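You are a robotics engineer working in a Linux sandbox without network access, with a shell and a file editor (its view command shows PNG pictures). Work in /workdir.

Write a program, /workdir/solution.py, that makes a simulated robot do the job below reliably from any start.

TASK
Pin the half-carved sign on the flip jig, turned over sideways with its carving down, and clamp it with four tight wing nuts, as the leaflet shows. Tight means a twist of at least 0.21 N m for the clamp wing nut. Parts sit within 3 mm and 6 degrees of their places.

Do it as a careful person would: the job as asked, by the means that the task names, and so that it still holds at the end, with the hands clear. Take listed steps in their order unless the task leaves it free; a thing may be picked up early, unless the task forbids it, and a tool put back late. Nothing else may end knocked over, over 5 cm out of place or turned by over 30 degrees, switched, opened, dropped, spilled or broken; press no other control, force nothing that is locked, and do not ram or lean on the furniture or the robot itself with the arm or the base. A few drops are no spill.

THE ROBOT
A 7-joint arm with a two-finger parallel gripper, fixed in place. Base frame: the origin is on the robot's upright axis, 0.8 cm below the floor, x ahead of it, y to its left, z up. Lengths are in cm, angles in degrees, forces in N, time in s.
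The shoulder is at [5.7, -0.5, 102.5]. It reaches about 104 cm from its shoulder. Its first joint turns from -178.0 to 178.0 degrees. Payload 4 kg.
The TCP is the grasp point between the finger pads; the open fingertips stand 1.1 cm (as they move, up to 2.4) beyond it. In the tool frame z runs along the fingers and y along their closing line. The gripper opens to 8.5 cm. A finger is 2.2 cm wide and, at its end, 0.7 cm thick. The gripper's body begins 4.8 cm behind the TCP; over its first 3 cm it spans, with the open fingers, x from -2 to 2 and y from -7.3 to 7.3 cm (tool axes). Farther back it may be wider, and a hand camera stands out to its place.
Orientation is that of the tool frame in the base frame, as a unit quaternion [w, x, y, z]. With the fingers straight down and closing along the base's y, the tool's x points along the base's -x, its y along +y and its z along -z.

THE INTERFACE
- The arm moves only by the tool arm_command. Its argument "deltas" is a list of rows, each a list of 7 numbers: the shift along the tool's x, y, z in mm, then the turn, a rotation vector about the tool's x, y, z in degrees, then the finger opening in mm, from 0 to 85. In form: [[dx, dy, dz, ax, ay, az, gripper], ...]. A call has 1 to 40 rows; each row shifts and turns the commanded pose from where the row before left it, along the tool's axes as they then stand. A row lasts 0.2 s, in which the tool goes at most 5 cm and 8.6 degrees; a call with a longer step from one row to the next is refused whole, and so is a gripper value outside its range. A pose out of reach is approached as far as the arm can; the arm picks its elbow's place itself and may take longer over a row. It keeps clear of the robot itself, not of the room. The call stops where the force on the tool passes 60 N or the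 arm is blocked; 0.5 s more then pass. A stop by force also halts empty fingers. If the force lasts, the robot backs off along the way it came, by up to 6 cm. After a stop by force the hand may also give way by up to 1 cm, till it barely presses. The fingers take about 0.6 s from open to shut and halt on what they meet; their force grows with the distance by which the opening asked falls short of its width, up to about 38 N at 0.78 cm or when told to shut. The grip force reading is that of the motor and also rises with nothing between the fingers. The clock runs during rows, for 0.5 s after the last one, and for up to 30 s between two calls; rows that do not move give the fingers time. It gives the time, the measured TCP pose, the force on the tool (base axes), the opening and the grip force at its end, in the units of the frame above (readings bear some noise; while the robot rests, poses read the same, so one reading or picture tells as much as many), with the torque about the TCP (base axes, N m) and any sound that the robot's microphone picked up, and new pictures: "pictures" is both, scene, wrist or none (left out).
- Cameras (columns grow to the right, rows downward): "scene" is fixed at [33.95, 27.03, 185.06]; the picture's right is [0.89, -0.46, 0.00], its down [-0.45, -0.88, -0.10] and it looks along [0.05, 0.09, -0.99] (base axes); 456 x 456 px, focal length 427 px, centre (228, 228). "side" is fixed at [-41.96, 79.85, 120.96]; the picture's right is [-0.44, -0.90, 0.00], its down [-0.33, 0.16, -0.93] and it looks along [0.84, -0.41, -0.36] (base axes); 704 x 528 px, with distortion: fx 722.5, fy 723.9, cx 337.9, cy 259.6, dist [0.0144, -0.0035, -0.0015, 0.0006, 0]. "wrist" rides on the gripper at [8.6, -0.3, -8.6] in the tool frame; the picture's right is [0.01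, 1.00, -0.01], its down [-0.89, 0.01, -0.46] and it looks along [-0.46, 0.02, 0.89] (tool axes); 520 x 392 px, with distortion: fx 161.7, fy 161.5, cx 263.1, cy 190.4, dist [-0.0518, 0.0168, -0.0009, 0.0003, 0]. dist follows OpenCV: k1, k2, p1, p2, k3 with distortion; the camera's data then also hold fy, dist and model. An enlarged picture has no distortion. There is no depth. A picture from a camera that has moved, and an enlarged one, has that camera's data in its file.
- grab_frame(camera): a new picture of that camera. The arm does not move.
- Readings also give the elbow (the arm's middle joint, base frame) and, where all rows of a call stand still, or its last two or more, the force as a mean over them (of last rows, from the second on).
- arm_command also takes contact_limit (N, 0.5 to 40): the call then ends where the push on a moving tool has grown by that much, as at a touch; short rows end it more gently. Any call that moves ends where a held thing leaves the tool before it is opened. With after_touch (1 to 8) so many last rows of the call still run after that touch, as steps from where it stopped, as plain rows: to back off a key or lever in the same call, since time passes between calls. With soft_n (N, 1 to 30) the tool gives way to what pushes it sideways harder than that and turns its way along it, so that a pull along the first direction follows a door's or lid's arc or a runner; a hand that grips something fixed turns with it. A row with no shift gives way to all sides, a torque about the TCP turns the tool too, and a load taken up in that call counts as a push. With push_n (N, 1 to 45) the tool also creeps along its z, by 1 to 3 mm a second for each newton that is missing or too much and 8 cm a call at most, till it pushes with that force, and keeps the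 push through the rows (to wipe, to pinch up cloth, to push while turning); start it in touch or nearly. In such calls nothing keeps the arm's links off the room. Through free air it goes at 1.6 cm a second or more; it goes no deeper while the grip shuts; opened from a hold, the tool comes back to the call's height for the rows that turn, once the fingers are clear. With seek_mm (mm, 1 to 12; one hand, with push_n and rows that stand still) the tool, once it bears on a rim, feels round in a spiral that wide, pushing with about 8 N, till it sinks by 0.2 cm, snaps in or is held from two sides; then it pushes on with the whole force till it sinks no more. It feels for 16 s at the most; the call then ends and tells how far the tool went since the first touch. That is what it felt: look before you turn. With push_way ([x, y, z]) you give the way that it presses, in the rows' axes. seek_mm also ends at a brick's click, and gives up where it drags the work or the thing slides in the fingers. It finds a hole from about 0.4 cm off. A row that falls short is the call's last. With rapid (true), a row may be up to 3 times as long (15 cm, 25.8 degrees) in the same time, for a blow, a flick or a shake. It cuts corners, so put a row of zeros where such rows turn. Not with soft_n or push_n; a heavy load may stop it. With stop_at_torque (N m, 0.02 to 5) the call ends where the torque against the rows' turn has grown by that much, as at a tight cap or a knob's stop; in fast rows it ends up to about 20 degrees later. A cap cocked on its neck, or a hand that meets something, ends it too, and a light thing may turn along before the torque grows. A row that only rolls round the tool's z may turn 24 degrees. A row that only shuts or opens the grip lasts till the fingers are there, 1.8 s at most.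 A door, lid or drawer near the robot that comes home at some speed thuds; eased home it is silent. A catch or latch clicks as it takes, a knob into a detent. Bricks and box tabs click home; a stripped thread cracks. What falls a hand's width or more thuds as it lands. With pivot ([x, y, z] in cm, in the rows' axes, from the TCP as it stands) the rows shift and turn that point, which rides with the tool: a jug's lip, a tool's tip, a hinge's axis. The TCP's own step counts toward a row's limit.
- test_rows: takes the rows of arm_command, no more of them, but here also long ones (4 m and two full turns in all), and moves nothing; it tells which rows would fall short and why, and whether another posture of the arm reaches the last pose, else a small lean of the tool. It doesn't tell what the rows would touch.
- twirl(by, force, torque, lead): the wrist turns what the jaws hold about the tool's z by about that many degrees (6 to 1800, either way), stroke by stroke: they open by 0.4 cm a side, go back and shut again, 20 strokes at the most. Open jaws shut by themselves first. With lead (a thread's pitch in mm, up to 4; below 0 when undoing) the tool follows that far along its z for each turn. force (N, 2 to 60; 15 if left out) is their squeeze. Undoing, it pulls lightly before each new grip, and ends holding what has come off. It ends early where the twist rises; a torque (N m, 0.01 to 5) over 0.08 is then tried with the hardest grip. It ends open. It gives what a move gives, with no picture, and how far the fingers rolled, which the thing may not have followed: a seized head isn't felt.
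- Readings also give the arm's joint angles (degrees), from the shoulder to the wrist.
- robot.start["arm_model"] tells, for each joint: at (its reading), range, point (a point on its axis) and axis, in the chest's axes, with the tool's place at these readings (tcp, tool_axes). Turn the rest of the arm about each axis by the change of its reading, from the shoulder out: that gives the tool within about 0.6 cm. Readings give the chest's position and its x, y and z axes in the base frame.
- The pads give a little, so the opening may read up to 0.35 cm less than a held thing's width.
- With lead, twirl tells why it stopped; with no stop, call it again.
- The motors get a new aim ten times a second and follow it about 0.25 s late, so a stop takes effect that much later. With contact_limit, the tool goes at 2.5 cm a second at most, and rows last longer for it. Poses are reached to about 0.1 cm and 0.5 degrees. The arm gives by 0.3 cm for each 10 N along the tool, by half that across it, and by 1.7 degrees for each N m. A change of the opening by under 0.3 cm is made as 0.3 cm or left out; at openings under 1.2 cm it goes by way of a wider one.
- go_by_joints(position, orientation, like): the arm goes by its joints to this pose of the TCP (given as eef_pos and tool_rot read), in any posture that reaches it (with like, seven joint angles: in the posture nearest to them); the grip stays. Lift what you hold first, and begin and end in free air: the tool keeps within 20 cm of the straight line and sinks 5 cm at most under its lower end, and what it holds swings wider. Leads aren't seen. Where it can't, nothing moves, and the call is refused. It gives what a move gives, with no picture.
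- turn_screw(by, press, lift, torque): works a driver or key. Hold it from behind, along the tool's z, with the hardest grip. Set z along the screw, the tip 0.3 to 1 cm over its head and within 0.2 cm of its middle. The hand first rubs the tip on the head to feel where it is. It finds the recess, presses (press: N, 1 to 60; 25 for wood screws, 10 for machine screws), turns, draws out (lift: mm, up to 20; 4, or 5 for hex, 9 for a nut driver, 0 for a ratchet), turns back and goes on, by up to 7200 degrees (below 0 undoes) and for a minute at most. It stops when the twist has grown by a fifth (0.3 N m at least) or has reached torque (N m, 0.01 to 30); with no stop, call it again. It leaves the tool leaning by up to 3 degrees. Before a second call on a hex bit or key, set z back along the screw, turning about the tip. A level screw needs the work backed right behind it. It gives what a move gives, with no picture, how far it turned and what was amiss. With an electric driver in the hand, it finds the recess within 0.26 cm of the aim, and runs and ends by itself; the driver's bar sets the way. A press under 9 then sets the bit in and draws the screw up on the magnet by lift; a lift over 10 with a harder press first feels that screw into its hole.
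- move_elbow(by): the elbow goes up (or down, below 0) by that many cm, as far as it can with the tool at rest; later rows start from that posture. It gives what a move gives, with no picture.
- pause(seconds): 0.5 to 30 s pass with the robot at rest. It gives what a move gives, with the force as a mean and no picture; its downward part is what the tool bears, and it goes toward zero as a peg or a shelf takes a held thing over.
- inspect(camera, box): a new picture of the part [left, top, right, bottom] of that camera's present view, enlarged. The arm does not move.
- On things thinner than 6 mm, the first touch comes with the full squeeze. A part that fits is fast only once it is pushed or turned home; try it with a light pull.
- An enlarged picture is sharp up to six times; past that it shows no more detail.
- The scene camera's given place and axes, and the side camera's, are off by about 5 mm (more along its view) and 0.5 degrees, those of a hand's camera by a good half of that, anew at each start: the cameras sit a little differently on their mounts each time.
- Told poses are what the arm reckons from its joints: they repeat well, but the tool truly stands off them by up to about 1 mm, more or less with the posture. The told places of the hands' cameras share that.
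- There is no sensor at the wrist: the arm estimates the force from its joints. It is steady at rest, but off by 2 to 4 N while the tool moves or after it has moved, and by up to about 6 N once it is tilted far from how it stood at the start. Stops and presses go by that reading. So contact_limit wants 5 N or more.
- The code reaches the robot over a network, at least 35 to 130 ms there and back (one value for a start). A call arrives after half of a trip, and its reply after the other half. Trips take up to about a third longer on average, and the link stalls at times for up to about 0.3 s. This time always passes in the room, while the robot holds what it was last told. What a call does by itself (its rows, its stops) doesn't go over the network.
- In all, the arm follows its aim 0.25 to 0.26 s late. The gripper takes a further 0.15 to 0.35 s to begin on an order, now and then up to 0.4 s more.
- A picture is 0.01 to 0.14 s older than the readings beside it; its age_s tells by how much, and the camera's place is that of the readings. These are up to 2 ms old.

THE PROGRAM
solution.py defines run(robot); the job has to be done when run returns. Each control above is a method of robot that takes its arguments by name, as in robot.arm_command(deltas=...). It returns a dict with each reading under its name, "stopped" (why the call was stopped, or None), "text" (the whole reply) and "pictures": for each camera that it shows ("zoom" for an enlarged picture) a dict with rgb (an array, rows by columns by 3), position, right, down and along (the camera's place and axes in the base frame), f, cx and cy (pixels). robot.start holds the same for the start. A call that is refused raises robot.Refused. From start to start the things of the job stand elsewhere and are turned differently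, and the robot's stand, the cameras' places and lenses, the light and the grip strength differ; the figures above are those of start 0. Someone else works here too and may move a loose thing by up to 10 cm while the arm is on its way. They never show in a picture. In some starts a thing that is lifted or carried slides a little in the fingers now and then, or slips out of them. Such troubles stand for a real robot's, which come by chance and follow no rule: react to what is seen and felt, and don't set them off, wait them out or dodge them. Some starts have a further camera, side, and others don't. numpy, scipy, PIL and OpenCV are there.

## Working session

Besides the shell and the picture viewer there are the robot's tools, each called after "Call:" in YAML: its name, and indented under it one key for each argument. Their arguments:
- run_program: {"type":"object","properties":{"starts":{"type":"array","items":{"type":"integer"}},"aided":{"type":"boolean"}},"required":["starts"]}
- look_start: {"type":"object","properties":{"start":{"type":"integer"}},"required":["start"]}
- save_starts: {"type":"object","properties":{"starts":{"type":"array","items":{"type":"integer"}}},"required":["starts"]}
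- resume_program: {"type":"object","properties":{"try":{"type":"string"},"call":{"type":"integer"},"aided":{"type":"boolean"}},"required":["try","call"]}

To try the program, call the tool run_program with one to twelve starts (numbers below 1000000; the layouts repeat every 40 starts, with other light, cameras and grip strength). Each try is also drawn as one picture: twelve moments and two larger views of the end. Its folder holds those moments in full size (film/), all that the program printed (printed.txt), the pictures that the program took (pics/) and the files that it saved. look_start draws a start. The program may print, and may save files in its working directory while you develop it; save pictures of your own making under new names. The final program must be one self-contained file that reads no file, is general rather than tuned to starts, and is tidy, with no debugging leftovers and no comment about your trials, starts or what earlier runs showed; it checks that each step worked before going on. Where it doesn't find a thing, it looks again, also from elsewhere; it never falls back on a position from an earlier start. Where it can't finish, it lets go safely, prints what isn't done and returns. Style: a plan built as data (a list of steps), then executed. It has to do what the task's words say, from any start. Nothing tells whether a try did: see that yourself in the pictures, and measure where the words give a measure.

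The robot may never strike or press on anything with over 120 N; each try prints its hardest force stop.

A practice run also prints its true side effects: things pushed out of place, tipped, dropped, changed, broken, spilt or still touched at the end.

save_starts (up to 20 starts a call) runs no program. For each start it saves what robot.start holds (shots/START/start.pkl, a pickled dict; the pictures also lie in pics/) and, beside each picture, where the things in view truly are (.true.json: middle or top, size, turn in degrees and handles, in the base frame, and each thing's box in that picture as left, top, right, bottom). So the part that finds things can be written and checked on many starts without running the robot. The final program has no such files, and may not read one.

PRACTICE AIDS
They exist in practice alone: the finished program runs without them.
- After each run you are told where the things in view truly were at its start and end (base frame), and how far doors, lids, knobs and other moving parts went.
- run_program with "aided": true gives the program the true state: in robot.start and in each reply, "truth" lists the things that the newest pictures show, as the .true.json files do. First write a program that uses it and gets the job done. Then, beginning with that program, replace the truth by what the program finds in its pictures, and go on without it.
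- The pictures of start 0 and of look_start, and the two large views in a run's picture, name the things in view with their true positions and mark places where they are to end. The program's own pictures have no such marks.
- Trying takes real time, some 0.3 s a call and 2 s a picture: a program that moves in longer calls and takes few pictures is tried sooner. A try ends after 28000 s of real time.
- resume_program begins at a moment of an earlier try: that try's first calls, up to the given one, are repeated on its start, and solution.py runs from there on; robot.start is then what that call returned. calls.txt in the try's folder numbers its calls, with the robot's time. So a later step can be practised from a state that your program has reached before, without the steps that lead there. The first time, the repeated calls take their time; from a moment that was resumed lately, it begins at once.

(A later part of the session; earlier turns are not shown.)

```bash
cd /workdir && cat src/50_bench.py
```

```text
# ---------------------------------------------------------------- finding things

SURE = {JIG: 0.6, BOARD: 0.55, SIGN: 0.6, LEAFLET: 0.45, CLAMP: 0.6, NUT: 0.45, PIN: 0.45}

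COUNT = {PIN: len(HOLES), CLAMP: len(STUDS), NUT: len(STUDS)}

USUAL_LIES = {
    CLAMP: [turn(Z, yaw) for yaw in range(0, 360, 8)],
    NUT: [turn(Z, yaw) for yaw in range(0, 180, 15)],
    PIN: [turn(Z, yaw) @ turn(X, 90) for yaw in range(0, 180, 6)]}
ODD_LIES = {
    CLAMP: [turn(Z, yaw) @ turn(X, pitch) @ turn(Y, roll) for yaw in range(0, 360, 8) for pitch, roll in
            ((0, 90), (0, -90), (0, 180), (22, 0), (-22, 0), (0, 40), (0, -40), (0, 135), (0, -135))],
    NUT: [turn(Z, yaw) @ turn(X, tilt) @ turn(Z, spin) for spin in range(0, 180, 30)
          for tilt in (30, 60, 85, 120, 152, 180) for yaw in range(0, 360 if tilt < 180 else 30, 15)],
    PIN: []}


class Bench:
    """What is known of the things on the bench.

    Loose parts lie about, fitted ones are on the jig, and the held one has its pose in the tool frame.
    """

    def __init__(self, arm):
        self.arm = arm
        self.level, self.scale = arm.foot, None
        self.jig = self.board = self.leaflet = self.sign = self.stand = self.held = None
        self.loose, self.fitted, self.first_chart = [], {}, None

    @property
    def safe_height(self):
        return self.level + 16.5

    def things(self, but=None):
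        known = [self.jig, self.board, self.leaflet, self.stand, self.sign, *self.loose, *self.fitted.values()]
        return [thing for thing in known if thing and thing is not but]

    def assembly(self):
        """The jig with the sign and the clamps that are on it, as one thing."""
        things = [thing for thing in (self.jig, *self.fitted.values()) if thing.shape in (JIG, SIGN, CLAMP)]
        solids = [self.jig.to_own(thing.to_base(solid)) for thing in things for solid in thing.shape.solids]
        return Thing(Shape(solids, step=0.5) if len(things) > 1 else JIG, self.jig.pose, self.scale)

    def move_jig(self, seen):
        """Take the jig, with all that is on it, to stand where it was seen."""
        change = standing([*seen.origin[:2], self.jig.origin[2]], heading(seen.pose[:3, 0])) @ inv(self.jig.pose)
        for thing in (self.jig, *self.fitted.values()):
            thing.pose = change @ thing.pose

    def carriers(self):
        return [thing for thing in self.things() if thing.shape in (JIG, BOARD, SIGN)]

    def ground(self, spot):
        """The height of what a part would lie on at this spot."""
        column = np.array([(*spot[:2], self.level + z) for z in np.arange(0, 8, 0.04)])
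        return max(column[carrier.distance(column) < 0.02, 2].max(initial=self.level) for carrier in self.carriers())

    def settled(self, part, view):
        """The part, shifted along the line of sight to each height at which it could be lying."""
        grounds = {self.ground(part.middle + 3 * toward(angle)) for angle in range(0, 360, 90)} | {self.level}
        for ground in grounds:
            middle = view.at_height(part.middle, ground + part.middle[2] - part.corners[:, 2].min())
            if any(self.ground(middle + 0.4 * toward(angle)) == ground for angle in range(0, 360, 90)):
                yield part.at(shift(middle - part.middle) @ part.pose)

    def clearance(self, body, but=None, enough=2.0):
        """The distance of a body from the bench top and the things on it."""
        points = body.to_base(np.vstack([body.shape.points, body.shape.corners]))
        least = min(enough, points[:, 2].min() - self.level)
        for thing in self.things(but):
            near = points[norm(points - thing.middle, axis=1) < thing.radius + enough + 2]
            if len(near) and least > -0.5:
                corners = thing.corners
                least = min(least, thing.distance(near).min(), body.distance(corners[::len(corners) // 30 + 1]).min())
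        return least

    def charts(self):
        """Charts of the bench: by the scene camera with the arm aside, then by the hand camera."""
        arm = self.arm
        for camera, azimuth, radius in ((arm.scene, -55, 31), (arm.wrist, 10, 52), (arm.wrist, 40, 50),
                                        (arm.wrist, 70, 52)):
            place = np.array([*(arm.shoulder + radius * toward(azimuth))[:2], self.level + 28])
            arm.travel(hand_down(place, azimuth), place[2] - 2)
            view = arm.look(camera, place - 28 * Z, 500)
            middle = view.at_height(view.eye + view.pose[:3, 2], self.level)
            chart = Chart(view, middle, 80 if camera is arm.scene else 45, 0.4)
            self.first_chart = self.first_chart or chart
            yield chart

    def search(self, name, finder, *arguments):
        for chart in self.charts():
            found = finder(chart, *arguments)
            if found:
                return found
        raise Trouble(f"{name} is not to be seen")

    def find_wooden(self, chart, shape, heights, known, attitudes=(np.eye(4),)):
        """A wooden thing, wherever the chart shows warm colours apart from the known things."""
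        view, clear = chart.view, chart.clear_of(known)
        scales, size = ([self.scale], 0.0) if self.scale else ([0.94, 1.0, 1.06], 0.03)
        warmth = np.maximum(chart.tone[..., 0] - chart.tone[..., 2] + 0.5, 0) * clear
        guesses = [Thing(shape, standing(view.at_height(spot, self.level + height), yaw) @ attitude, scale)
                   for spot in islice(chart.peaks(warmth, 4, 12), 5) for yaw in range(0, 180, 5)
                   for height, scale, attitude in product(heights, scales, attitudes)]
        room = slack(1, 0.3 if shape is SIGN else 0, 0, 3, size)
        found = [fit(guess, [view], room, 0.6) for guess in chart.search(guesses, 8, 10)
                 if all(norm((guess.origin - other.middle)[:2]) > 12 for other in known)]
        if not found:
            return None
        rough = best_of(found)
        close = self.arm.look(view.camera, rough.corners, 2)
        ways = [fit_around(rough.at(rough.pose @ turn(Z, yaw) @ attitude), [close], room, 1)
                for yaw in (0, 90, 180, 270) for attitude in attitudes]
        best = best_of(ways)
        if shape is SIGN:
            best = max(ways, key=lambda sign: rate(sign, [close], SIGN.drawn))
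        if shape is JIG:
            best = max((best, best.at(best.pose @ turn(Z, 180))), key=lambda jig: redness(close, jig.to_base(ARROWS)))
        return best if rate(best, [close]) > SURE[shape] else None

    def find_again(self, chart, thing):
        """A large thing that may have been shifted since it was last seen."""
        room = slack(1, 0, 0, 3)
        guesses = [thing.at(thing.pose @ turn(Z, yaw)) for yaw in range(-60, 61, 4)]
        rough = best_of(fit(guess, [chart.view], room, 0.6) for guess in [thing, *chart.search(guesses, 13, 6)])
        found = fit_around(rough, [self.arm.look(chart.view.camera, rough.corners, 2)], room, 1)
        return found if found.score > SURE[BOARD] else None

    def find_leaflet(self, chart):
        """The leaflet on its easel, by its busy print and its outline."""
        green = chart.tone[..., 1]
        print_work = np.abs(green - cv2.GaussianBlur(green, (0, 0), 2)) * chart.clear_of([self.jig])
        spots = [chart.view.at_height(spot, self.level + LEAFLET.middle[2])
                 for spot in islice(chart.peaks(print_work, 8, 20), 3)]
        guesses = [Thing(LEAFLET, standing(spot, heading(spot) - 90 + yaw) @ shift(-LEAFLET.middle))
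                   for spot in spots for yaw in range(-45, 46, 3)]
        best = best_of(fit(guess, [chart.view], slack(1, 1, 0, 3), 0.6) for guess in chart.search(guesses, 14, 6))
        return best if best.score > SURE[LEAFLET] else None

    def calibrate(self):
        """Measure the jig's size and height and the true poses of both cameras, all against each other."""
        arm, wrist, jig = self.arm, self.arm.wrist, self.jig
        from_above = arm.look(arm.scene, jig.corners, 2)
        azimuth = heading(jig.origin - arm.shoulder)
        arm.grip(5.0)
        sightings = []
        for roll, out, aside, up in ((0, -2, 0, 17), (-80, 2, 3, 10), (0, 3, 0, 9), (80, -7, -3, 10)):
            place = jig.origin + out * toward(azimuth) + aside * toward(azimuth + 90) + up * Z
            arm.travel(arm.drawn_in(hand_down(place, azimuth + roll)), place[2])
            view = arm.look(wrist, jig.to_base(box(both(7), both(12), (0, 3))), 1)
            if not sightings:
                jig = fit_around(jig, [view], slack(1, 2, 0, 2), 2)
            sightings.append((jig, view))
            if roll == 0:
                pads = Thing(pads_shape(arm.asked_opening + 0.025), arm.pose)
                of_pads = arm.look(wrist, pads.corners, 0.7)
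                of_pads.screens = []

        def try_fix(offset):
            wrist.fix = shift(offset)
            adjust([(pads, of_pads)], {wrist: wrist.doubt}, 0.25)
            return rate(pads, [of_pads]), wrist.fix

        wrist.fix = max(map(try_fix, product((-0.45, 0, 0.45), repeat=3)), key=lambda result: result[0])[1]
        views = [view for _, view in sightings]
        room = slack(1, 1, 0.1, 2, 0.03)
        jig = fit_around(jig, views, room, 1)
        for reach in (0.4, 0.2):
            adjust([(jig, view) for view in views] + [(pads, of_pads)], {jig: room, wrist: wrist.doubt}, reach)
        if min(rate(jig, [view]) for view in views) < SURE[JIG]:
            raise Trouble("the hand camera's pictures of the jig don't agree")
        self.jig, self.scale = jig.at(swing(jig.pose[:3, 2], Z, jig.origin) @ jig.pose), jig.scale
        self.level = jig.origin[2] - JIG_HEIGHT * jig.scale
        seen = fit_around(self.jig, [from_above], slack(2, 2, 0.3, 2), 3)
        arm.scene.fix = inv(from_above.told) @ self.jig.pose @ inv(seen.pose) @ from_above.pose

    def recognise(self, views, spot, shapes, span):
        """The small part that shows at a spot, however it lies."""
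        first = views[0]
        chart = Chart(first, spot, span + 6, 0.1)
        sight = spot + np.outer(np.linspace(-4, 4, 25), unit(first.eye - spot))
        room = slack(0.5, 0.5 if len(views) > 1 else 0.03, 8, 10)
        found = []
        for lies, keep in ((USUAL_LIES, 4), (ODD_LIES, 14)):
            for shape in shapes:
                guesses = [Thing(shape, shift(spot) @ attitude @ shift(-shape.middle), self.scale)
                           for attitude in lies[shape]]
                found += [fit(part, views, room, 0.25) for guess in chart.search(guesses, span, keep)
                          if guess.distance(sight).min() < 0.6 for part in self.settled(guess, first)]
            found = [part for part in found if part.score > SURE[part.shape]]
            if any(map(plain, found)):
                break
        return best_of(found) if found else None

    def in_reach(self, chart):
        """The cells of a chart in which loose parts are looked for."""
        way = chart.points - self.arm.shoulder
        known = [thing for thing in self.things() if thing.shape in (LEAFLET, *COUNT)]
        return (np.abs(norm(way[..., :2], axis=2) - 64) < 34) & (way[..., 1] > -0.45 * way[..., 0]) & chart.clear_of(known)

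    def bright_spots(self, chart):
        """The spots that are brighter than the bench top round them."""
        bright, within = chart.tone.min(axis=2), self.in_reach(chart)
        bare = within & chart.clear_of(self.things())
        bare &= np.abs(bright - np.median(bright[bare & (norm(chart.points - self.board.origin, axis=2) < 25)])) < 0.3
        total, weight = (cv2.GaussianBlur(layer.astype(np.float32), (0, 0), 15) for layer in (bright * bare, bare))
        excess = np.clip(bright - (total + 1e-4) / (weight + 1e-5), 0, 0.5)
        return islice(chart.peaks(excess * within, 0.8, 2, 0.03), 40)

    def changed_spots(self, chart):
        """The small spots that don't look as they did at first."""
        change = norm(chart.tone - Chart(self.first_chart.view, chart.middle, chart.count * chart.cell + 0.01, chart.cell).tone,
                      axis=2)
        change = cv2.morphologyEx(change, cv2.MORPH_TOPHAT, np.ones((11, 11)))
        return islice(chart.peaks(change * self.in_reach(chart), 0.6, 2.5, 0.03), 20)

    def find_parts(self, chart, spots, shapes):
        """The parts of these shapes, not known yet, that lie at these spots."""
        known, parts = [thing for thing in self.things() if thing.shape in COUNT], []
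        for spot in spots:
            spot = chart.view.at_height(spot, self.ground(spot) + 1)
            certain = [part.shape for part in known] + [part.shape for part in parts if plain(part)]
            missing = [shape for shape in shapes if certain.count(shape) < COUNT[shape]]
            if missing and all(part.distance(spot[None])[0] > 0.7 for part in parts):
                part = self.recognise([self.arm.look(chart.view.camera, spot, 6.5, self.things())], spot, missing, 3)
                if part and all(norm((part.middle - other.middle)[:2]) > 1.5 for other in known + parts):
                    parts.append(part)
        return parts

    def find_standing_pins(self, chart):
        """The pins that stand in the holes of the clamp board."""
        pins = []
        for (x, y), end in product(BOARD_HOLES, (1, -1)):
            pin = Thing(PIN, self.board.place((x, end * y, -BOARD_HOLE_DEPTH)), self.scale)
            view = self.arm.look(chart.view.camera, pin.middle, 3, self.things())
            pins.append(fit_around(pin, [view], slack(0.5, 0, 1), 0.6))
        return [pin for pin in pins if pin.score > SURE[PIN]]

    def find_loose(self, chart, wanted):
        """Take stock of the loose parts anew; give those of the wanted shape."""
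        def lacks(shape):
            return sum(thing.shape is shape for thing in self.things()) < COUNT[shape]

        def add(parts):
            for part in sorted(parts, key=lambda part: -part.score):
                if lacks(part.shape):
                    self.loose.append(part)

        if chart.view.camera is self.arm.scene:
            self.loose = []
        add(self.find_parts(chart, self.bright_spots(chart), (CLAMP, NUT)))
        if lacks(PIN):
            add(self.find_standing_pins(chart))
        if lacks(wanted) and chart.view.camera is self.arm.scene:
            add(self.find_parts(chart, self.changed_spots(chart), [wanted]))
        return [part for part in self.loose if part.shape is wanted]


def plain(thing):
    """Whether a thing shows so well that no other reading of the pictures need be tried."""
    return thing.score > SURE[thing.shape] + 0.15


def redness(view, points):
    colours = view.colours(points)
    return (colours[:, 0] - 2 * colours[:, 1] + colours[:, 2]).max()


def survey(bench):
    """Find the jig, measure the cameras on it, and find the boards beside it."""
    bench.jig = bench.search("the jig", bench.find_wooden, JIG, [JIG_HEIGHT], [])
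    bench.calibrate()
    bench.board = bench.search("the clamp board", bench.find_wooden, BOARD, [BOARD_HEIGHT * bench.scale], [bench.jig])
    bench.leaflet = bench.search("the leaflet", bench.find_leaflet)
    find_sign(bench)


def find_sign(bench):
    bench.sign = bench.search("the sign", bench.find_wooden, SIGN, [STAND_HEIGHT + SIGN_HALF[2]],
                              [bench.jig, bench.board, bench.leaflet], (np.eye(4), turn(Y, 180)))
    x, y, _ = bench.sign.origin
    bench.stand = Thing(stand_shape(STAND_HEIGHT), standing((x, y, bench.level), heading(bench.leaflet.pose[:3, 0])))


def survey_again(bench):
    """Find the large things anew, and forget where the loose parts were."""
    bench.loose = []
    bench.move_jig(bench.search("the jig", bench.find_again, bench.assembly()))
    bench.board = bench.search("the clamp board", bench.find_again, bench.board)
    if SIGN not in bench.fitted:
        find_sign(bench)
```

```bash
cd /workdir && cat src/60_parts.py src/65_pins.py
```

```text
# ---------------------------------------------------------------- handling small parts

Hold = namedtuple("Hold", "closing point depth spare width penalty")
Hold.__doc__ = """A way to hold a part: the closing line, the point between the pads, how far the fingertips
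pass that point, how much of that depth can be spared, the width, and how much worse than the best it is."""

GRIP_WIDTHS = {PIN: (0.3, 0.9), CLAMP: (1.6, 7.0), NUT: (0.8, 3.2), SIGN: (0.6, 1.5)}


def cheapest(options, price):
    """The best of the options, which are (known cost, item) pairs, as such a pair.
    price(item) gives an item's further cost and its final form, or None if it won't do."""
    best = np.inf, None
    for cost, item in sorted(options, key=lambda option: option[0]):
        if cost >= best[0]:
            break
        priced = price(item)
        if priced and cost + priced[0] < best[0]:
            best = cost + priced[0], priced[1]
    return best


def hand_at(pose, opening):
    return Thing(hand_shape(round(opening, 1)), pose)


def effort(bench, pose, opening, need, wish, but=None):
    """How awkward and cramped a pose is for the arm; None if it has less clearance than it needs."""
    posture = bench.arm.posture(pose)
    if posture is None:
        return None
    room = bench.clearance(hand_at(pose, opening), but, wish)
    return posture[1] + 3 * (wish - room) / wish if room >= need else None


def go(bench, goal):
    """Go to a pose over the things on the bench, and round the leaflet."""
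    arm, height = bench.arm, bench.safe_height

    def free(a, b):
        steps = int(max(norm(b[:3, 3] - a[:3, 3]) / 2, norm(turn_vector(a, b)) / 15)) + 2
        return all(bench.clearance(hand_at(between(a, b, k / steps), arm.opening)) > 1 for k in range(1, steps))

    if not bench.held and arm.miss(goal) < 12 and arm.can_slide_to(goal) and free(arm.pose, goal):
        return arm.move(goal)
    arm.rise(height)
    above = arm.raised(goal, height)
    if not free(arm.pose, above):
        for pose in (arm.pose, above):
            line = (pose[:3, 3] - arm.shoulder) * (1, 1, 0)
            arm.swing_to(shift(-max(norm(line) - 55, 0) * unit(line) + 3 * Z) @ pose)
    arm.travel(goal, height)


def view_from(bench, point, sides, margin, out=0.0, but=None):
    """A close picture of a point by the hand camera, from about one of these sides."""
    arm = bench.arm

    def price(option):
        side, up = option
        pose = arm.leaned(hand_down(point + up * Z + out * toward(side), side), point, 0.5)
        cost = effort(bench, pose, arm.asked_opening, 1.0, 1.5)
        return cost is not None and (cost + norm(turn_vector(arm.pose, pose)) / 180, pose)

    _, pose = cheapest([(abs(off) / 15 + up / 4, (side + off, up))
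                        for side, off, up in product(sides, (0, 25, -25, 50, -50, 90, -90), (7.5, 11, 15))], price)
    if pose is None:
        raise Trouble("there is no room for a close look")
    go(bench, pose)
    return arm.look(arm.wrist, point, margin, bench.things(but))


def toe_known(clamp, views):
    """The clamp with its long toe where the views show it; None if they don't tell."""
    points, tangents = CLAMP.points, CLAMP.tangents
    steps = (points[:, 2] < CLAMP_STEP - 0.02) & (np.abs(tangents[:, 1]) < 0.5)
    ways = [fit(clamp.at(clamp.pose @ turn(Z, yaw)), views, slack(0.1, 0.1, 1, 1), 0.08) for yaw in (0, 180)]
    first, second = (rate(way, views, steps) for way in ways)
    return ways[int(second > first)] if abs(first - second) > 0.1 else None


def examine(bench, part):
    """Measure a loose part in close pictures from two sides."""
    bench.arm.grip(max(bench.arm.asked_opening, 7.0 if part.shape is CLAMP else 4.0))
    lengthwise = heading(part.pose[:3, 1])
    views = [view_from(bench, part.middle, (side, side + 180), part.radius + 1, out, part)
             for side, out in ((lengthwise + 90, 4), (lengthwise, 0))]
    found = fit_around(part, views, slack(0.5, 0.5, 4, 6), 0.6)
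    if not plain(found) and part.shape is not PIN:
        found = best_of(filter(None, [found, bench.recognise(views[::-1], part.middle, [part.shape], 2)]))
    if min(rate(found, [view]) for view in views) < SURE[part.shape] - 0.12 or found.score < SURE[part.shape]:
        raise Trouble("a part is not where it was seen")
    if part.shape is CLAMP:
        found = toe_known(found, views) or toe_known(found, [
            view_from(bench, found.middle, [heading(found.middle - views[0].eye)], part.radius, 6, part), *views])
        if not found:
            raise Trouble("the pictures don't show which toe of a clamp is the long one")
    bench.loose[bench.loose.index(part)] = found
    return found


def holds(part):
    """The ways in which a loose part can be held."""
    x, y, z = part.pose[:3, :3].T
    size, hinge = part.scale, unit(np.cross(z, Z))
    level_lines = [toward(angle) for angle in range(0, 180, 15)]
    if part.shape is PIN and part.tilt < 30:
        return [Hold(line, part.to_base(2.9 * Z), 1.15 * size, 0.8, 0.6 * size, 0) for line in level_lines]
    if part.shape is PIN:
        return [Hold(hinge, part.to_base(2.9 * Z), 0.6, 1.0, 0.6 * size, 0)]
    if part.shape is CLAMP:
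        return [Hold(x, part.to_base(1.2 * Z), 0.85, 0.8, 2 * CLAMP_HALF_WIDTH * size, 0),
                Hold(y, part.to_base(1.6 * Z), 1.0, 0.8, 2 * CLAMP_HALF_LENGTH * size, 4),
                Hold(z, part.to_base(1.0 * Z), 0.8, 1.0, CLAMP_HEIGHT * size, 8)]
    if part.tilt < 12:
        return [Hold(x, part.to_base(0.95 * Z), 0.7, 0.3, 2 * NUT_WING * size, 0),
                Hold(y, part.to_base(0.95 * Z), 0.45, 0.1, 1.3 * size, 4)]
    return [Hold(line, part.to_base(0.45 * Z), 0.8, 0.7, 2 * NUT_WING * size, 12 * abs(line @ z))
            for line in (hinge, *level_lines)]


def plan_grasp(bench, part):
    """The cost of the best grasp of a loose part, and its tool pose and opening."""
    def pose_for(hold, side, lean):
        across = side * hold.closing
        along = apply(turn(across, lean), unit(across * across[2] - Z))
        return frame(np.column_stack([np.cross(across, along), across, along]),
                     hold.point + (hold.depth - fingertip(hold.width)) * along)

    def price(option):
        hold, pose, gap = option
        opening = min(hold.width + gap, 8.5)
        if bench.arm.posture(pose) is None:
            return None
        for lift in np.linspace(0, hold.spare, 5):
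            lifted = shift(lift * Z) @ pose
            if bench.clearance(hand_at(lifted, hold.width), part, 0.2) < 0.12:
                continue
            cost = effort(bench, lifted, opening, 0.12, 0.3, part)
            if cost is not None and all(bench.clearance(hand_at(lifted @ shift(-back * Z), opening)) > 0.1
                                        for back in (0.7, 1.5, 3)):
                return cost + lift / hold.spare, (lifted, opening)
        return None

    options = []
    for hold, side, lean, gap in product(holds(part), (1, -1), range(-60, 61, 5), (1.3, 0.7)):
        if abs(hold.closing[2]) < 0.75:
            pose = pose_for(hold, side, lean)
            askew = angle_between(pose[:3, 2], -part.pose[:3, 2])
            options.append((hold.penalty + askew / 10 + min(askew, 5) / 3 + 1.3 - gap, (hold, pose, gap)))
    return cheapest(options, price)


def check_grip(bench, shape):
    least, most = GRIP_WIDTHS[shape]
    if not least < bench.arm.opening / bench.scale < most:
        bench.held = None
        raise Trouble("the hand doesn't hold the part")


def grasp(bench, part):
    """Close the fingers on a loose part."""
    arm = bench.arm
    _, plan = plan_grasp(bench, part)
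    if plan is None:
        raise Trouble("there is no room to grasp a part")
    pose, opening = plan
    arm.grip(opening)
    go(bench, pose @ shift(-3.5 * Z))
    if rate(fit(part, [view := arm.look(arm.wrist, part.corners, 0.5, bench.things(part))], slack(0.1, 0.05), 0.15),
            [view]) < 0.3:
        raise Trouble("a part is no longer where it was measured")
    for back in (0.8, 0):
        if arm.feel(pose @ shift(-back * Z)) and arm.miss(pose) > 0.3:
            raise Trouble("the fingers met something on their way to a part")
    arm.grip(0)
    check_grip(bench, part.shape)
    held = part.at(inv(arm.pose) @ part.pose)
    bench.held = held.at(shift(-held.middle[1] * Y) @ held.pose)
    bench.loose.remove(part)


def pick(bench, part):
    arm = bench.arm
    part = examine(bench, part)
    CHECK(part)
    grasp(bench, part)
    arm.step(arm.raised(arm.pose, arm.pose[2, 3] + 2.5), stride=0.6)
    check_grip(bench, part.shape)


def lay_down(bench):
    """Set the held part down on a free place of the clamp board, as nearly upright as it can be."""
    arm, held, board = bench.arm, bench.held, bench.board
    others = [part.middle for part in bench.loose] + [bench.jig.origin]
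    options = []
    for x, y in product(range(-6, 7, 3), range(-9, 10, 3)):
        spot = board.to_base((x, y, 0))
        cost = (max(0, 8 - min(norm(spot - other) for other in others)) + max(0, norm(spot - arm.shoulder) - 70)
                + max(abs(x), abs(y) - 3) / 4)
        options.append((cost, spot))
    spots = sorted(options, key=lambda option: option[0])[:8]

    def price(option):
        spot, attitude = option
        part = held.at(attitude @ held.pose)
        pose = shift([*(spot - part.middle)[:2], spot[2] - part.corners[:, 2].min()]) @ attitude
        drop = max(0, spot[2] + 0.1 - hand_at(pose, arm.opening).corners[:, 2].min())
        pose = shift(drop * Z) @ pose
        cost = effort(bench, shift(0.4 * Z) @ pose, arm.opening + 1.2, 0.4, 0.5) if drop < 0.6 else None
        if cost is None or bench.clearance(held.at(shift(0.8 * Z) @ pose @ held.pose)) < 0.7:
            return None
        return cost + 3 * drop, pose

    attitudes = [(abs(lean), hand_down(np.zeros(3), side) @ turn(Y, lean))
                 for side, lean in product(range(0, 360, 20), range(-65, 66, 5))]
    wanted = 90 if held.shape is PIN else 0
    _, pose = cheapest([(cost + abs(held.at(attitude @ held.pose).tilt - wanted) / 5 + lean / 30, (spot, attitude))
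                        for (cost, spot), (lean, attitude) in product(spots, attitudes)], price)
    if pose is None:
        raise Trouble("there is no room to lay a part down")
    go(bench, shift(2 * Z) @ pose)
    check_grip(bench, held.shape)
    arm.feel(shift(-0.05 * Z) @ pose, stride=0.25)
    bench.loose.append(held.at(arm.pose @ held.pose))
    let_go(bench)


def let_go(bench, gap=1.2):
    arm = bench.arm
    arm.grip(arm.opening + gap)
    bench.held = None
    arm.step(arm.drawn_in(arm.pose @ shift(-3.5 * Z)), stride=1.0)


def fetch(bench, shape, seats, wound=0):
    """Take up a part so that it can be brought to one of these poses, regrasping it if need be.
    Give the tool pose that brings it there, with the arm's last joint wound to about this angle."""
    arm = bench.arm

    def price(seat):
        pose = seat @ inv(bench.held.pose)
        leaned = arm.leaned(pose, seat[:3, 3])
        lean = angle_between(pose[:3, 2], leaned[:3, 2])
        cost = effort(bench, leaned, arm.opening + 1.2, 0.1, 0.2) if lean < 6.5 else None
        return cost is not None and (cost + lean + abs(arm.posture(leaned)[0][6] - wound) / 30, leaned)

    for _ in range(5):
        parts = [part for part in bench.loose if part.shape is shape] or bench.search("a part", bench.find_loose, shape)
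        costs = [plan_grasp(bench, part)[0] - 20 * (bench.jig.distance(part.middle[None])[0] < 3) for part in parts]
        if min(costs) == np.inf:
            parts = [other for other in bench.loose if any(norm(other.middle - part.middle) < 7 for part in parts)]
            costs = [plan_grasp(bench, part)[0] for part in parts]
        pick(bench, parts[np.argmin(costs)])
        if bench.held.shape is shape and 180 - bench.held.tilt < {PIN: 60, CLAMP: 30, NUT: 3.5}[shape]:
            _, pose = cheapest([(0, seat) for seat in seats], price)
            if pose is not None:
                return pose
        lay_down(bench)
    raise Trouble("a part could not be got into a good grip")


def look_at_held(bench, room=None):
    """Measure how the held part lies in the fingers."""
    arm, held = bench.arm, bench.held
    check_grip(bench, held.shape)
    part = held.at(arm.pose @ held.pose)
    view = arm.look(arm.wrist, part.corners, 0.6)
    found = fit(part, [view], slack(0.03, 0.03, 0.5, 1) if room is None else room, 0.15)
    if found.score < SURE[held.shape]:
        free = slack((0.4, 0.05), 0.4, (2, 10), 3, axes=arm.pose)
        slid = [arm.pose @ shift((x, 0, z)) @ turn(Y, angle, held.middle) @ held.pose
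                for x, z, angle in product((0, -0.4, 0.4), (0, -0.3, 0.4), (0, -15, 15))]
        found = best_of([found] + [fit(held.at(pose), [view], free, 0.25) for pose in slid])
        if found.score < SURE[held.shape] - 0.15:
            raise Trouble("the part doesn't lie in the fingers as it should")
    bench.held = found.at(inv(arm.pose) @ found.pose)
    bench.held.score = found.score


def look_at_jig(bench, point):
    """The jig as the hand camera shows it round a point."""
    arm, room = bench.arm, slack(0.3, 0.06, 0.03, 1)
    held = [bench.held.at(arm.pose @ bench.held.pose)] if bench.held else []
    view = arm.look(arm.wrist, point + 2 * arm.pose[:3, 0], 7, bench.loose + held)
    whole = fit_around(bench.assembly(), [view], room, 0.6)
    if whole.score < SURE[JIG]:
        whole = best_of([whole, fit_around(whole, [view], slack(1, 0.06, 0.03, 5), 2.4)])
    if whole.score < SURE[JIG] - 0.15:
        raise Trouble("the jig is not where it was")
    bench.move_jig(whole)
    view.screens += bench.fitted.values()
    jig = fit(bench.jig.at(whole.pose), [view], room / 3, 0.12)
    DEBUG('whole', whole.score, jig.score, jig.to_base(bench.jig.to_own(point)) - point)
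    bench.move_jig(jig)
    return jig


def line_up(bench, mouth, yaw=None):
    """Bring the held part by sight to just over a point of the jig. Give the tool pose with the part there."""
    arm = bench.arm
    look_at_held(bench)
    jig = look_at_jig(bench, bench.jig.to_base(mouth))
    part = arm.pose @ bench.held.pose
    attitude = swing(part[:3, 2], Z) @ part if yaw is None else jig.pose @ turn(Z, yaw)
    pose = arm.leaned(frame(attitude[:3, :3], jig.to_base(mouth)) @ inv(bench.held.pose), jig.to_base(mouth))
    arm.step(shift(0.7 * Z) @ pose, 0.5, 3.0)
    arm.settle(shift(0.25 * Z) @ pose, [bench.held.origin])
    return pose


# ---------------------------------------------------------------- pins

def press_home(bench, top, most):
    """Press with the shut fingertips on what stands up to most cm over a point.
    Tell how far it still stands over that point."""
    arm = bench.arm
    arm.grip(0)

    def price(side):
        pose = arm.leaned(hand_down(top + fingertip(0) * Z, side), top, 0.5)
        cost = effort(bench, shift(0.5 * Z) @ pose, 0, 0.2, 0.3)
        return cost is not None and (cost + norm(turn_vector(arm.pose, pose)) / 90, pose)

    _, pose = cheapest([(0, side) for side in range(0, 360, 15)], price)
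    if pose is None:
        raise Trouble("there is no room to press a part home")
    go(bench, shift((most + 0.4) * Z) @ pose)
    arm.feel(shift(-0.8 * Z) @ pose, stride=0.25)
    proud = arm.press_down_to(pose[2, 3] + 0.08) + 0.08
    arm.step(arm.raised(arm.aim, arm.aim[2, 3] + 3))
    return proud


def insert_pin(bench, hole):
    arm, mouth = bench.arm, (*hole, 0)
    seats = [bench.jig.place(mouth) @ turn(Z, yaw) for yaw in range(0, 360, 15)]
    go(bench, shift(2 * Z) @ fetch(bench, PIN, seats))
    for seek in (0, 2, 3):
        pose = line_up(bench, mouth)
        arm.press(14, seek)
        if arm.pose[2, 3] < pose[2, 3] - 0.12:
            break
        arm.move(shift(2 * Z) @ pose)
    else:
        raise Trouble("a pin doesn't find its hole")
    if arm.pose[2, 3] > pose[2, 3] - 0.7:
        arm.press(22)
    arm.press(6)
    let_go(bench)
    arm.rise(pose[2, 3] + 3.5)
    bench.fitted[PIN, hole] = Thing(PIN, bench.jig.place((*hole, -PIN_DEPTH)), bench.scale)


def fit_pin(bench, hole):
    """Put a pin into a hole of the jig and press it home."""
    if (PIN, hole) not in bench.fitted:
        insert_pin(bench, hole)
    proud = press_home(bench, bench.fitted[PIN, hole].to_base(PIN_LENGTH * Z), PIN_DEPTH)
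    DEBUG('proud', proud)
    if proud < -0.4:
        del bench.fitted[PIN, hole]
        raise Trouble("there is no pin in the hole")
    if proud > 0.2:
        raise Trouble("a pin isn't home in its hole")
```

```bash
cd /workdir && cat src/70_sign.py
```

```text
# ---------------------------------------------------------------- the sign

def sign_seat(jig):
    return jig.place(SIGN_HALF[2] * Z) @ turn(Y, 180)


def sign_grasps(scale):
    """Tool poses, in the sign's frame, that hold a corner by its faces where it will overhang the jig's riser."""
    grasps = []
    for x, y, up, slant in product((1, -1), (1, -1), (1, -1), (45, 35, 55, 65, 25, 75)):
        inward = -toward(90 - slant) * (x, y, 0)
        edge = RISER_HALF_WIDTH * scale + 0.35 + PAD_HALF_WIDTH * abs(inward[1])
        tcp = np.array([x * edge, y * 5.2 * scale, 0]) - fingertip(1.2) * inward
        grasps.append((abs(slant - 47) / 15, frame(np.column_stack([np.cross(up * Z, inward), up * Z, inward]), tcp)))
    return grasps


def levered(bench, pose, pitch, tipped=0.0):
    """The tool pose and the opening with which a hand that points down by pitch pinches the sign, while the sign
    is tipped up over its far batten. Pose is the flat grasp of the lying sign; tipped by pitch, it is flat again."""
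    thickness, ahead, askew = 2 * SIGN_HALF[2] * bench.scale, pose[:3, 2], np.radians(pitch - tipped)
    hinge, under = np.cross(Z, ahead), pose[:3, 3] - thickness / 2 * Z
    width = (thickness + fingertip(thickness) * np.sin(askew)) / np.cos(askew)
    far = max((corner - under) @ ahead for corner in bench.stand.corners if corner[2] > bench.stand.middle[2])
    pinch = turn(hinge, pitch - tipped, under) @ shift((width - thickness) / 2 * Z) @ pose
    return turn(hinge, tipped, under + far * ahead) @ pinch, width


def backed(pose):
    return pose @ shift(-3.5 * Z)


def stoop_path(bench, pose):
    """Poses that lead from high up, with the fingers down, to above a more level pose.
    On that way a held sign clears the bench, and its weight doesn't twist it in the fingers."""
    arm = bench.arm
    top = frame((swing(pose[:3, 2], -Z) @ pose)[:3, :3], arm.shoulder + 54 * toward(heading(pose[:3, 3] - arm.shoulder)))
    path = [between(top, pose, share) for share in np.linspace(0, 1, 7)]
    return [arm.drawn_in(shift((bench.safe_height - 18.5 * way[2, 2] - way[2, 3]) * Z) @ way) for way in path]


def path_cost(arm, path):
    """How awkward a path is at its worst; None if the arm can't follow it."""
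    postures = []
    for posture in map(arm.posture, path):
        if posture is None or postures and np.abs(posture[0] - postures[-1][0]).max() > 70:
            return None
        postures.append(posture)
    return max(cost for _, cost in postures)


def straighten_up(bench):
    arm = bench.arm
    if arm.pose[2, 2] > -0.85:
        top, *path = stoop_path(bench, arm.aim)
        arm.step(top, 2.5, 6, path[::-1])


def stoop_to(bench, pose):
    top, *path = stoop_path(bench, pose)
    straighten_up(bench)
    bench.arm.travel(top, top[2, 3] - 8)
    bench.arm.move(pose, 2.5, 6, path)


def stance_at_stand(bench, pose):
    """The cost and the least pitch of the hand with which the sign can be taken or laid down in this flat grasp."""
    for pitch in (6, 12, 18, 26, 34):
        pinch, width = levered(bench, pose, pitch)
        if effort(bench, pinch, width + 1, 0.25, 0.3, bench.sign) is None:
            continue
        flat = levered(bench, pose, pitch, pitch)[0]
        costs = [path_cost(bench.arm, [pinch, end, *stoop_path(bench, end)[::-1]]) for end in (backed(pinch), flat)]
        if None not in costs and bench.clearance(hand_at(backed(pinch), width + 1), bench.sign, 0.3) > 0.25:
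            return max(costs) + (pitch / 15) ** 2, pitch
    return np.inf, None


def stance_at_jig(bench, pose):
    """The cost and the least height over its seat at which the sign can be let go from this grasp."""
    cost = path_cost(bench.arm, [pose, backed(pose), *stoop_path(bench, pose)[::-1]])
    for lift in np.linspace(0.1, (PIN_LENGTH - PIN_DEPTH) * bench.scale - 0.7, 6) if cost is not None else ():
        if all(bench.clearance(hand_at(shift(lift * Z) @ way, 2.2), bench.sign, 0.3) > 0.2 for way in (pose, backed(pose))):
            return cost + lift ** 2, lift
    return np.inf, None


def plan_sign(bench):
    """How to take the sign from its battens: the grasp and, if it isn't to go to the jig in that grasp,
    the pose in which to lay it back on the battens so that a better one can follow."""
    sign, grasps = bench.sign, sign_grasps(bench.scale)

    def lying(angle):
        return frame((turn(Z, angle) @ sign.pose)[:3, :3], [*bench.stand.origin[:2], sign.origin[2]]) if angle else sign.pose

    @lru_cache(maxsize=None)
    def at_stand(k, angle):
        return stance_at_stand(bench, lying(angle) @ grasps[k][1])[0]

    @lru_cache(maxsize=None)
    def to_jig(angle):
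        return cheapest(at_jig, lambda k: (at_stand(k, angle), k))

    at_jig = [(cost + stance_at_jig(bench, sign_seat(bench.jig) @ grasp)[0], k) for k, (cost, grasp) in enumerate(grasps)]
    if min(at_jig)[0] == np.inf:
        raise Trouble("there is no room to bring the sign to the jig")

    def price(option):
        k, angle = option
        if not angle or at_stand(k, angle) == np.inf:
            return None if angle else (0, option)
        then = np.mean([min(to_jig((angle + off) % 360)[0], 30) for off in (-15, 0, 15)])
        return at_stand(k, angle) + then - min(at_jig)[0], option

    options = [(to_jig(0)[0], (to_jig(0)[1], 0))]
    options += [(7 + cost + at_stand(k, 0) + min(at_jig)[0], (k, angle))
                for (k, (cost, _)), angle in product(enumerate(grasps), range(15, 360, 15))]
    _, best = cheapest(options, price)
    if best is None:
        raise Trouble("there is no room to take hold of the sign")
    return grasps[best[0]][1], lying(best[1]) if best[1] else None


def sign_views(bench, points, margin=1.5):
    return [bench.arm.look(camera, points, margin) for camera in (bench.arm.scene, bench.arm.wrist)]


def measure_sign(bench):
    """Measure the sign, and the stand that it lies on, with both cameras."""
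    sign = bench.sign
    views = sign_views(bench, np.vstack([sign.corners, bench.stand.corners]), 3)
    guesses = [sign.at(frame((turn(Z, yaw) @ sign.pose)[:3, :3], sign.origin)) for yaw in (0, -6, 6)]
    sign = best_of(fit_around(guess, views, slack(0.5, 0.3, 0.1, 3), 2) for guess in guesses)
    if rate(sign, views, SIGN.drawn) < SURE[SIGN]:
        raise Trouble("the sign is not where it was seen")
    for view in views:
        view.screens += [sign, bench.jig]
    room, height = slack(1, 0, 0, 5), sign.corners[:, 2].min() - bench.level
    shapes = [stand_shape(height, *sizes) for sizes in product((1, 0.945, 1.055), repeat=2)]
    rough = [fit(Thing(shapes[0], standing([*(sign.origin[:2] + offset), bench.level], yaw)), views, room, 0.7)
             for offset in product((-2, 0, 2), repeat=2) for yaw in range(0, 180, 12)]
    guesses = [bench.stand, *sorted(rough, key=lambda thing: -thing.score)[:6]]
    stand = best_of(fit(Thing(shape, guess.pose), views, room, 0.5) for shape in shapes for guess in guesses)
    bench.sign, bench.stand = sign, fit_around(stand, views, room, 1)


def approach_sign(bench):
    """Bring the hand before the corner by which the sign is to be taken; give that plan."""
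    arm = bench.arm
    for _ in range(4):
        grasp, turned = plan_sign(bench)
        pose = bench.sign.pose @ grasp
        pitch = stance_at_stand(bench, pose)[1]
        pinch, width = levered(bench, pose, pitch)
        above = shift(5 * Z) @ backed(pinch)
        arm.grip(width + 1)
        DEBUG('plan', pitch, turned is None, arm.miss(above), norm(turn_vector(arm.pose, above)))
        if arm.miss(above) < 6 and norm(turn_vector(arm.pose, above)) < 35:
            arm.move(above, 1.5, 4)
            return pose, pitch, turned
        stoop_to(bench, above)
        measure_sign(bench)
        CHECK(bench.sign, bench.stand)
    raise Trouble("the sign can't be measured well enough")


def take_sign(bench):
    """Lift the sign off its battens; give the pose in which it has to be laid back there, if any."""
    arm = bench.arm
    pose, pitch, turned = approach_sign(bench)
    pinch = levered(bench, pose, pitch)[0]
    for goal in (backed(pinch), pinch):
        if not arm.reach(goal):
            arm.step(backed(arm.aim))
            raise Trouble("the hand met something on its way to the sign")
    arm.grip(0)
    DEBUG('pinch', arm.opening, levered(bench, pose, pitch)[1])
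    bench.held, bench.sign = bench.sign.at(inv(pose) @ bench.sign.pose), None
    path = [levered(bench, pose, pitch, share * pitch)[0] for share in (0.33, 0.66, 1)]
    arm.move(shift(3 * Z) @ path[-1], 0.5, via=path)
    check_grip(bench, SIGN)
    return turned


def look_at_sign(bench):
    """Measure how the sign lies in the fingers, and where the jig stands, with both cameras."""
    arm, jig = bench.arm, bench.jig.at(bench.jig.pose)
    check_grip(bench, SIGN)
    sign = bench.held.at(arm.pose @ bench.held.pose)
    over_jig = norm((sign.origin - jig.origin)[:2]) < 8
    views = sign_views(bench, np.vstack([sign.corners, jig.corners]) if over_jig else sign.corners)
    views[1].camera = own = Camera("wrist", arm.wrist.lens, slack(0.15, 0.15, 0.3, 0.3))
    own.fix = arm.wrist.fix
    room, pads = slack(0.5, 0.2, 1, 3), apply(arm.pose, 1.4 * Z)
    found = fit(sign, views, room, 0.35)
    if not plain(found):
        found = best_of([found] + [fit_around(sign.at(turn(Z, angle, pads) @ sign.pose), views, room, 0.8)
                                   for angle in range(-24, 25, 4)])
    if over_jig:
        jig_views = [copy(view) for view in views]
        for view in jig_views:
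            view.screens = [*view.screens, found]
        jig = fit_around(jig, jig_views[:1], slack(0.3, 0, 0, 1), 0.6)
        adjust([(found, view) for view in views] + [(jig, view) for view in jig_views],
               {found: room, jig: slack(0.3, 0, 0, 1), own: own.doubt}, 0.2)
        DEBUG('jig', [rate(jig, [v]) for v in jig_views], jig.origin - bench.jig.origin)
        if rate(jig, jig_views) < SURE[JIG] - 0.2:
            raise Trouble("the jig is not where it was")
        bench.move_jig(jig)
    else:
        adjust([(found, view) for view in views], {found: room, own: own.doubt}, 0.2)
    DEBUG('sign', [rate(found, [v]) for v in views], 'moved', (found.origin - sign.origin) @ arm.pose[:3, :3], turn_vector(sign.pose, found.pose), 'cam', own.fix[:3, 3] - arm.wrist.fix[:3, 3], turn_vector(arm.wrist.fix, own.fix))
    if rate(found, views) < SURE[SIGN] - 0.15:
        raise Trouble("the sign doesn't lie in the fingers as it should")
    bench.held = found.at(inv(arm.pose) @ found.pose)


def release_sign(bench, opening):
    arm = bench.arm
    arm.grip(opening)
    bench.held = None
    arm.step(backed(arm.aim), stride=0.6)
    straighten_up(bench)


def rest_sign(bench, place):
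    """Lay the sign back on its battens, in about this pose."""
    arm = bench.arm

    def price(angle):
        lying = place @ turn(Z, angle)
        pose = lying @ inv(bench.held.pose)
        pose = swing(pose[:3, 1], Z * np.sign(pose[2, 1]), pose[:3, 3]) @ pose
        pose[2, 3] = lying[2, 3]
        cost, pitch = stance_at_stand(bench, pose)
        return cost, (lying, pose, pitch)

    _, best = cheapest([(abs(angle) / 2, angle) for angle in range(-180, 180, 5)], price)
    if best is None:
        raise Trouble("there is no room to lay the sign down")
    lying, pose, pitch = best
    path = [levered(bench, pose, pitch, share * pitch)[0] for share in (1, 0.66, 0.33)]
    stoop_to(bench, shift(2 * Z) @ path[0])
    check_grip(bench, SIGN)
    pinch, width = levered(bench, pose, pitch)
    arm.step(pinch, 0.4, via=path)
    DEBUG('down', arm.opening, width, arm.force)
    bench.sign = bench.held.at(lying)
    release_sign(bench, width + 1)


def thread_sign(bench):
    """Lower the held sign onto the pins and let go of it."""
    arm, pin_tops = bench.arm, (PIN_LENGTH - PIN_DEPTH) * bench.scale
    stoop_to(bench, shift((pin_tops + 1.5) * Z) @ sign_seat(bench.jig) @ inv(bench.held.pose))
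    for seek in (0, 2, 3):
        for height in (0.8, 0.3, 0.25):
            look_at_sign(bench)
            pose = sign_seat(bench.jig) @ inv(bench.held.pose)
            arm.settle(shift((pin_tops + height) * Z) @ pose, bench.held.to_base([(*hole, 0) for hole in HOLES]))
        lift = stance_at_jig(bench, pose)[1] or pin_tops - 0.7
        if seek:
            arm.press(6, seek)
        DEBUG('lift', lift, seek)
        if arm.reach(shift((pose[2, 3] + lift - arm.aim[2, 3]) * Z) @ arm.aim, 0.12):
            bench.fitted[SIGN] = bench.held.at(sign_seat(bench.jig))
            return release_sign(bench, 2.2)
        arm.step(shift((pose[2, 3] + pin_tops + 1.5 - arm.aim[2, 3]) * Z) @ arm.aim, 0.4)
    raise Trouble("the sign doesn't go onto the pins")


def fit_sign(bench):
    """Turn the sign over, put it on the pins and press it down."""
    for _ in range(4):
        if SIGN in bench.fitted:
            return check_sign(bench)
        turned = take_sign(bench)
        look_at_sign(bench)
        CHECK(bench.held.at(bench.arm.pose @ bench.held.pose))
        if turned is None:
            thread_sign(bench)
        else:
            rest_sign(bench, turned)
    raise Trouble("the sign could not be got into a good grip")


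def check_sign(bench):
    """See that the sign is on the pins with its arrow the right way, and feel that it lies on the jig."""
    sign = bench.fitted[SIGN]
    view = view_from(bench, sign.origin + 8 * Z, [heading(bench.arm.pose[:3, 0])], 9, but=sign)
    seen = fit_around(sign, [view], slack(0.5, 1, 1, 2), 1.5)
    DEBUG('on jig', seen.score, rate(seen, [view], SIGN.drawn), seen.origin - sign.origin)
    if rate(seen, [view], SIGN.drawn) < 0.5 or norm((seen.origin - sign.origin)[:2]) > 1.2:
        raise Trouble("the sign doesn't lie on the pins as it should")
    proud = press_home(bench, bench.jig.to_base(2 * SIGN_HALF[2] * Z), PIN_LENGTH - PIN_DEPTH)
    DEBUG('proud', proud)
    if abs(proud) > 0.3:
        raise Trouble("the sign doesn't lie flat on the jig")
```

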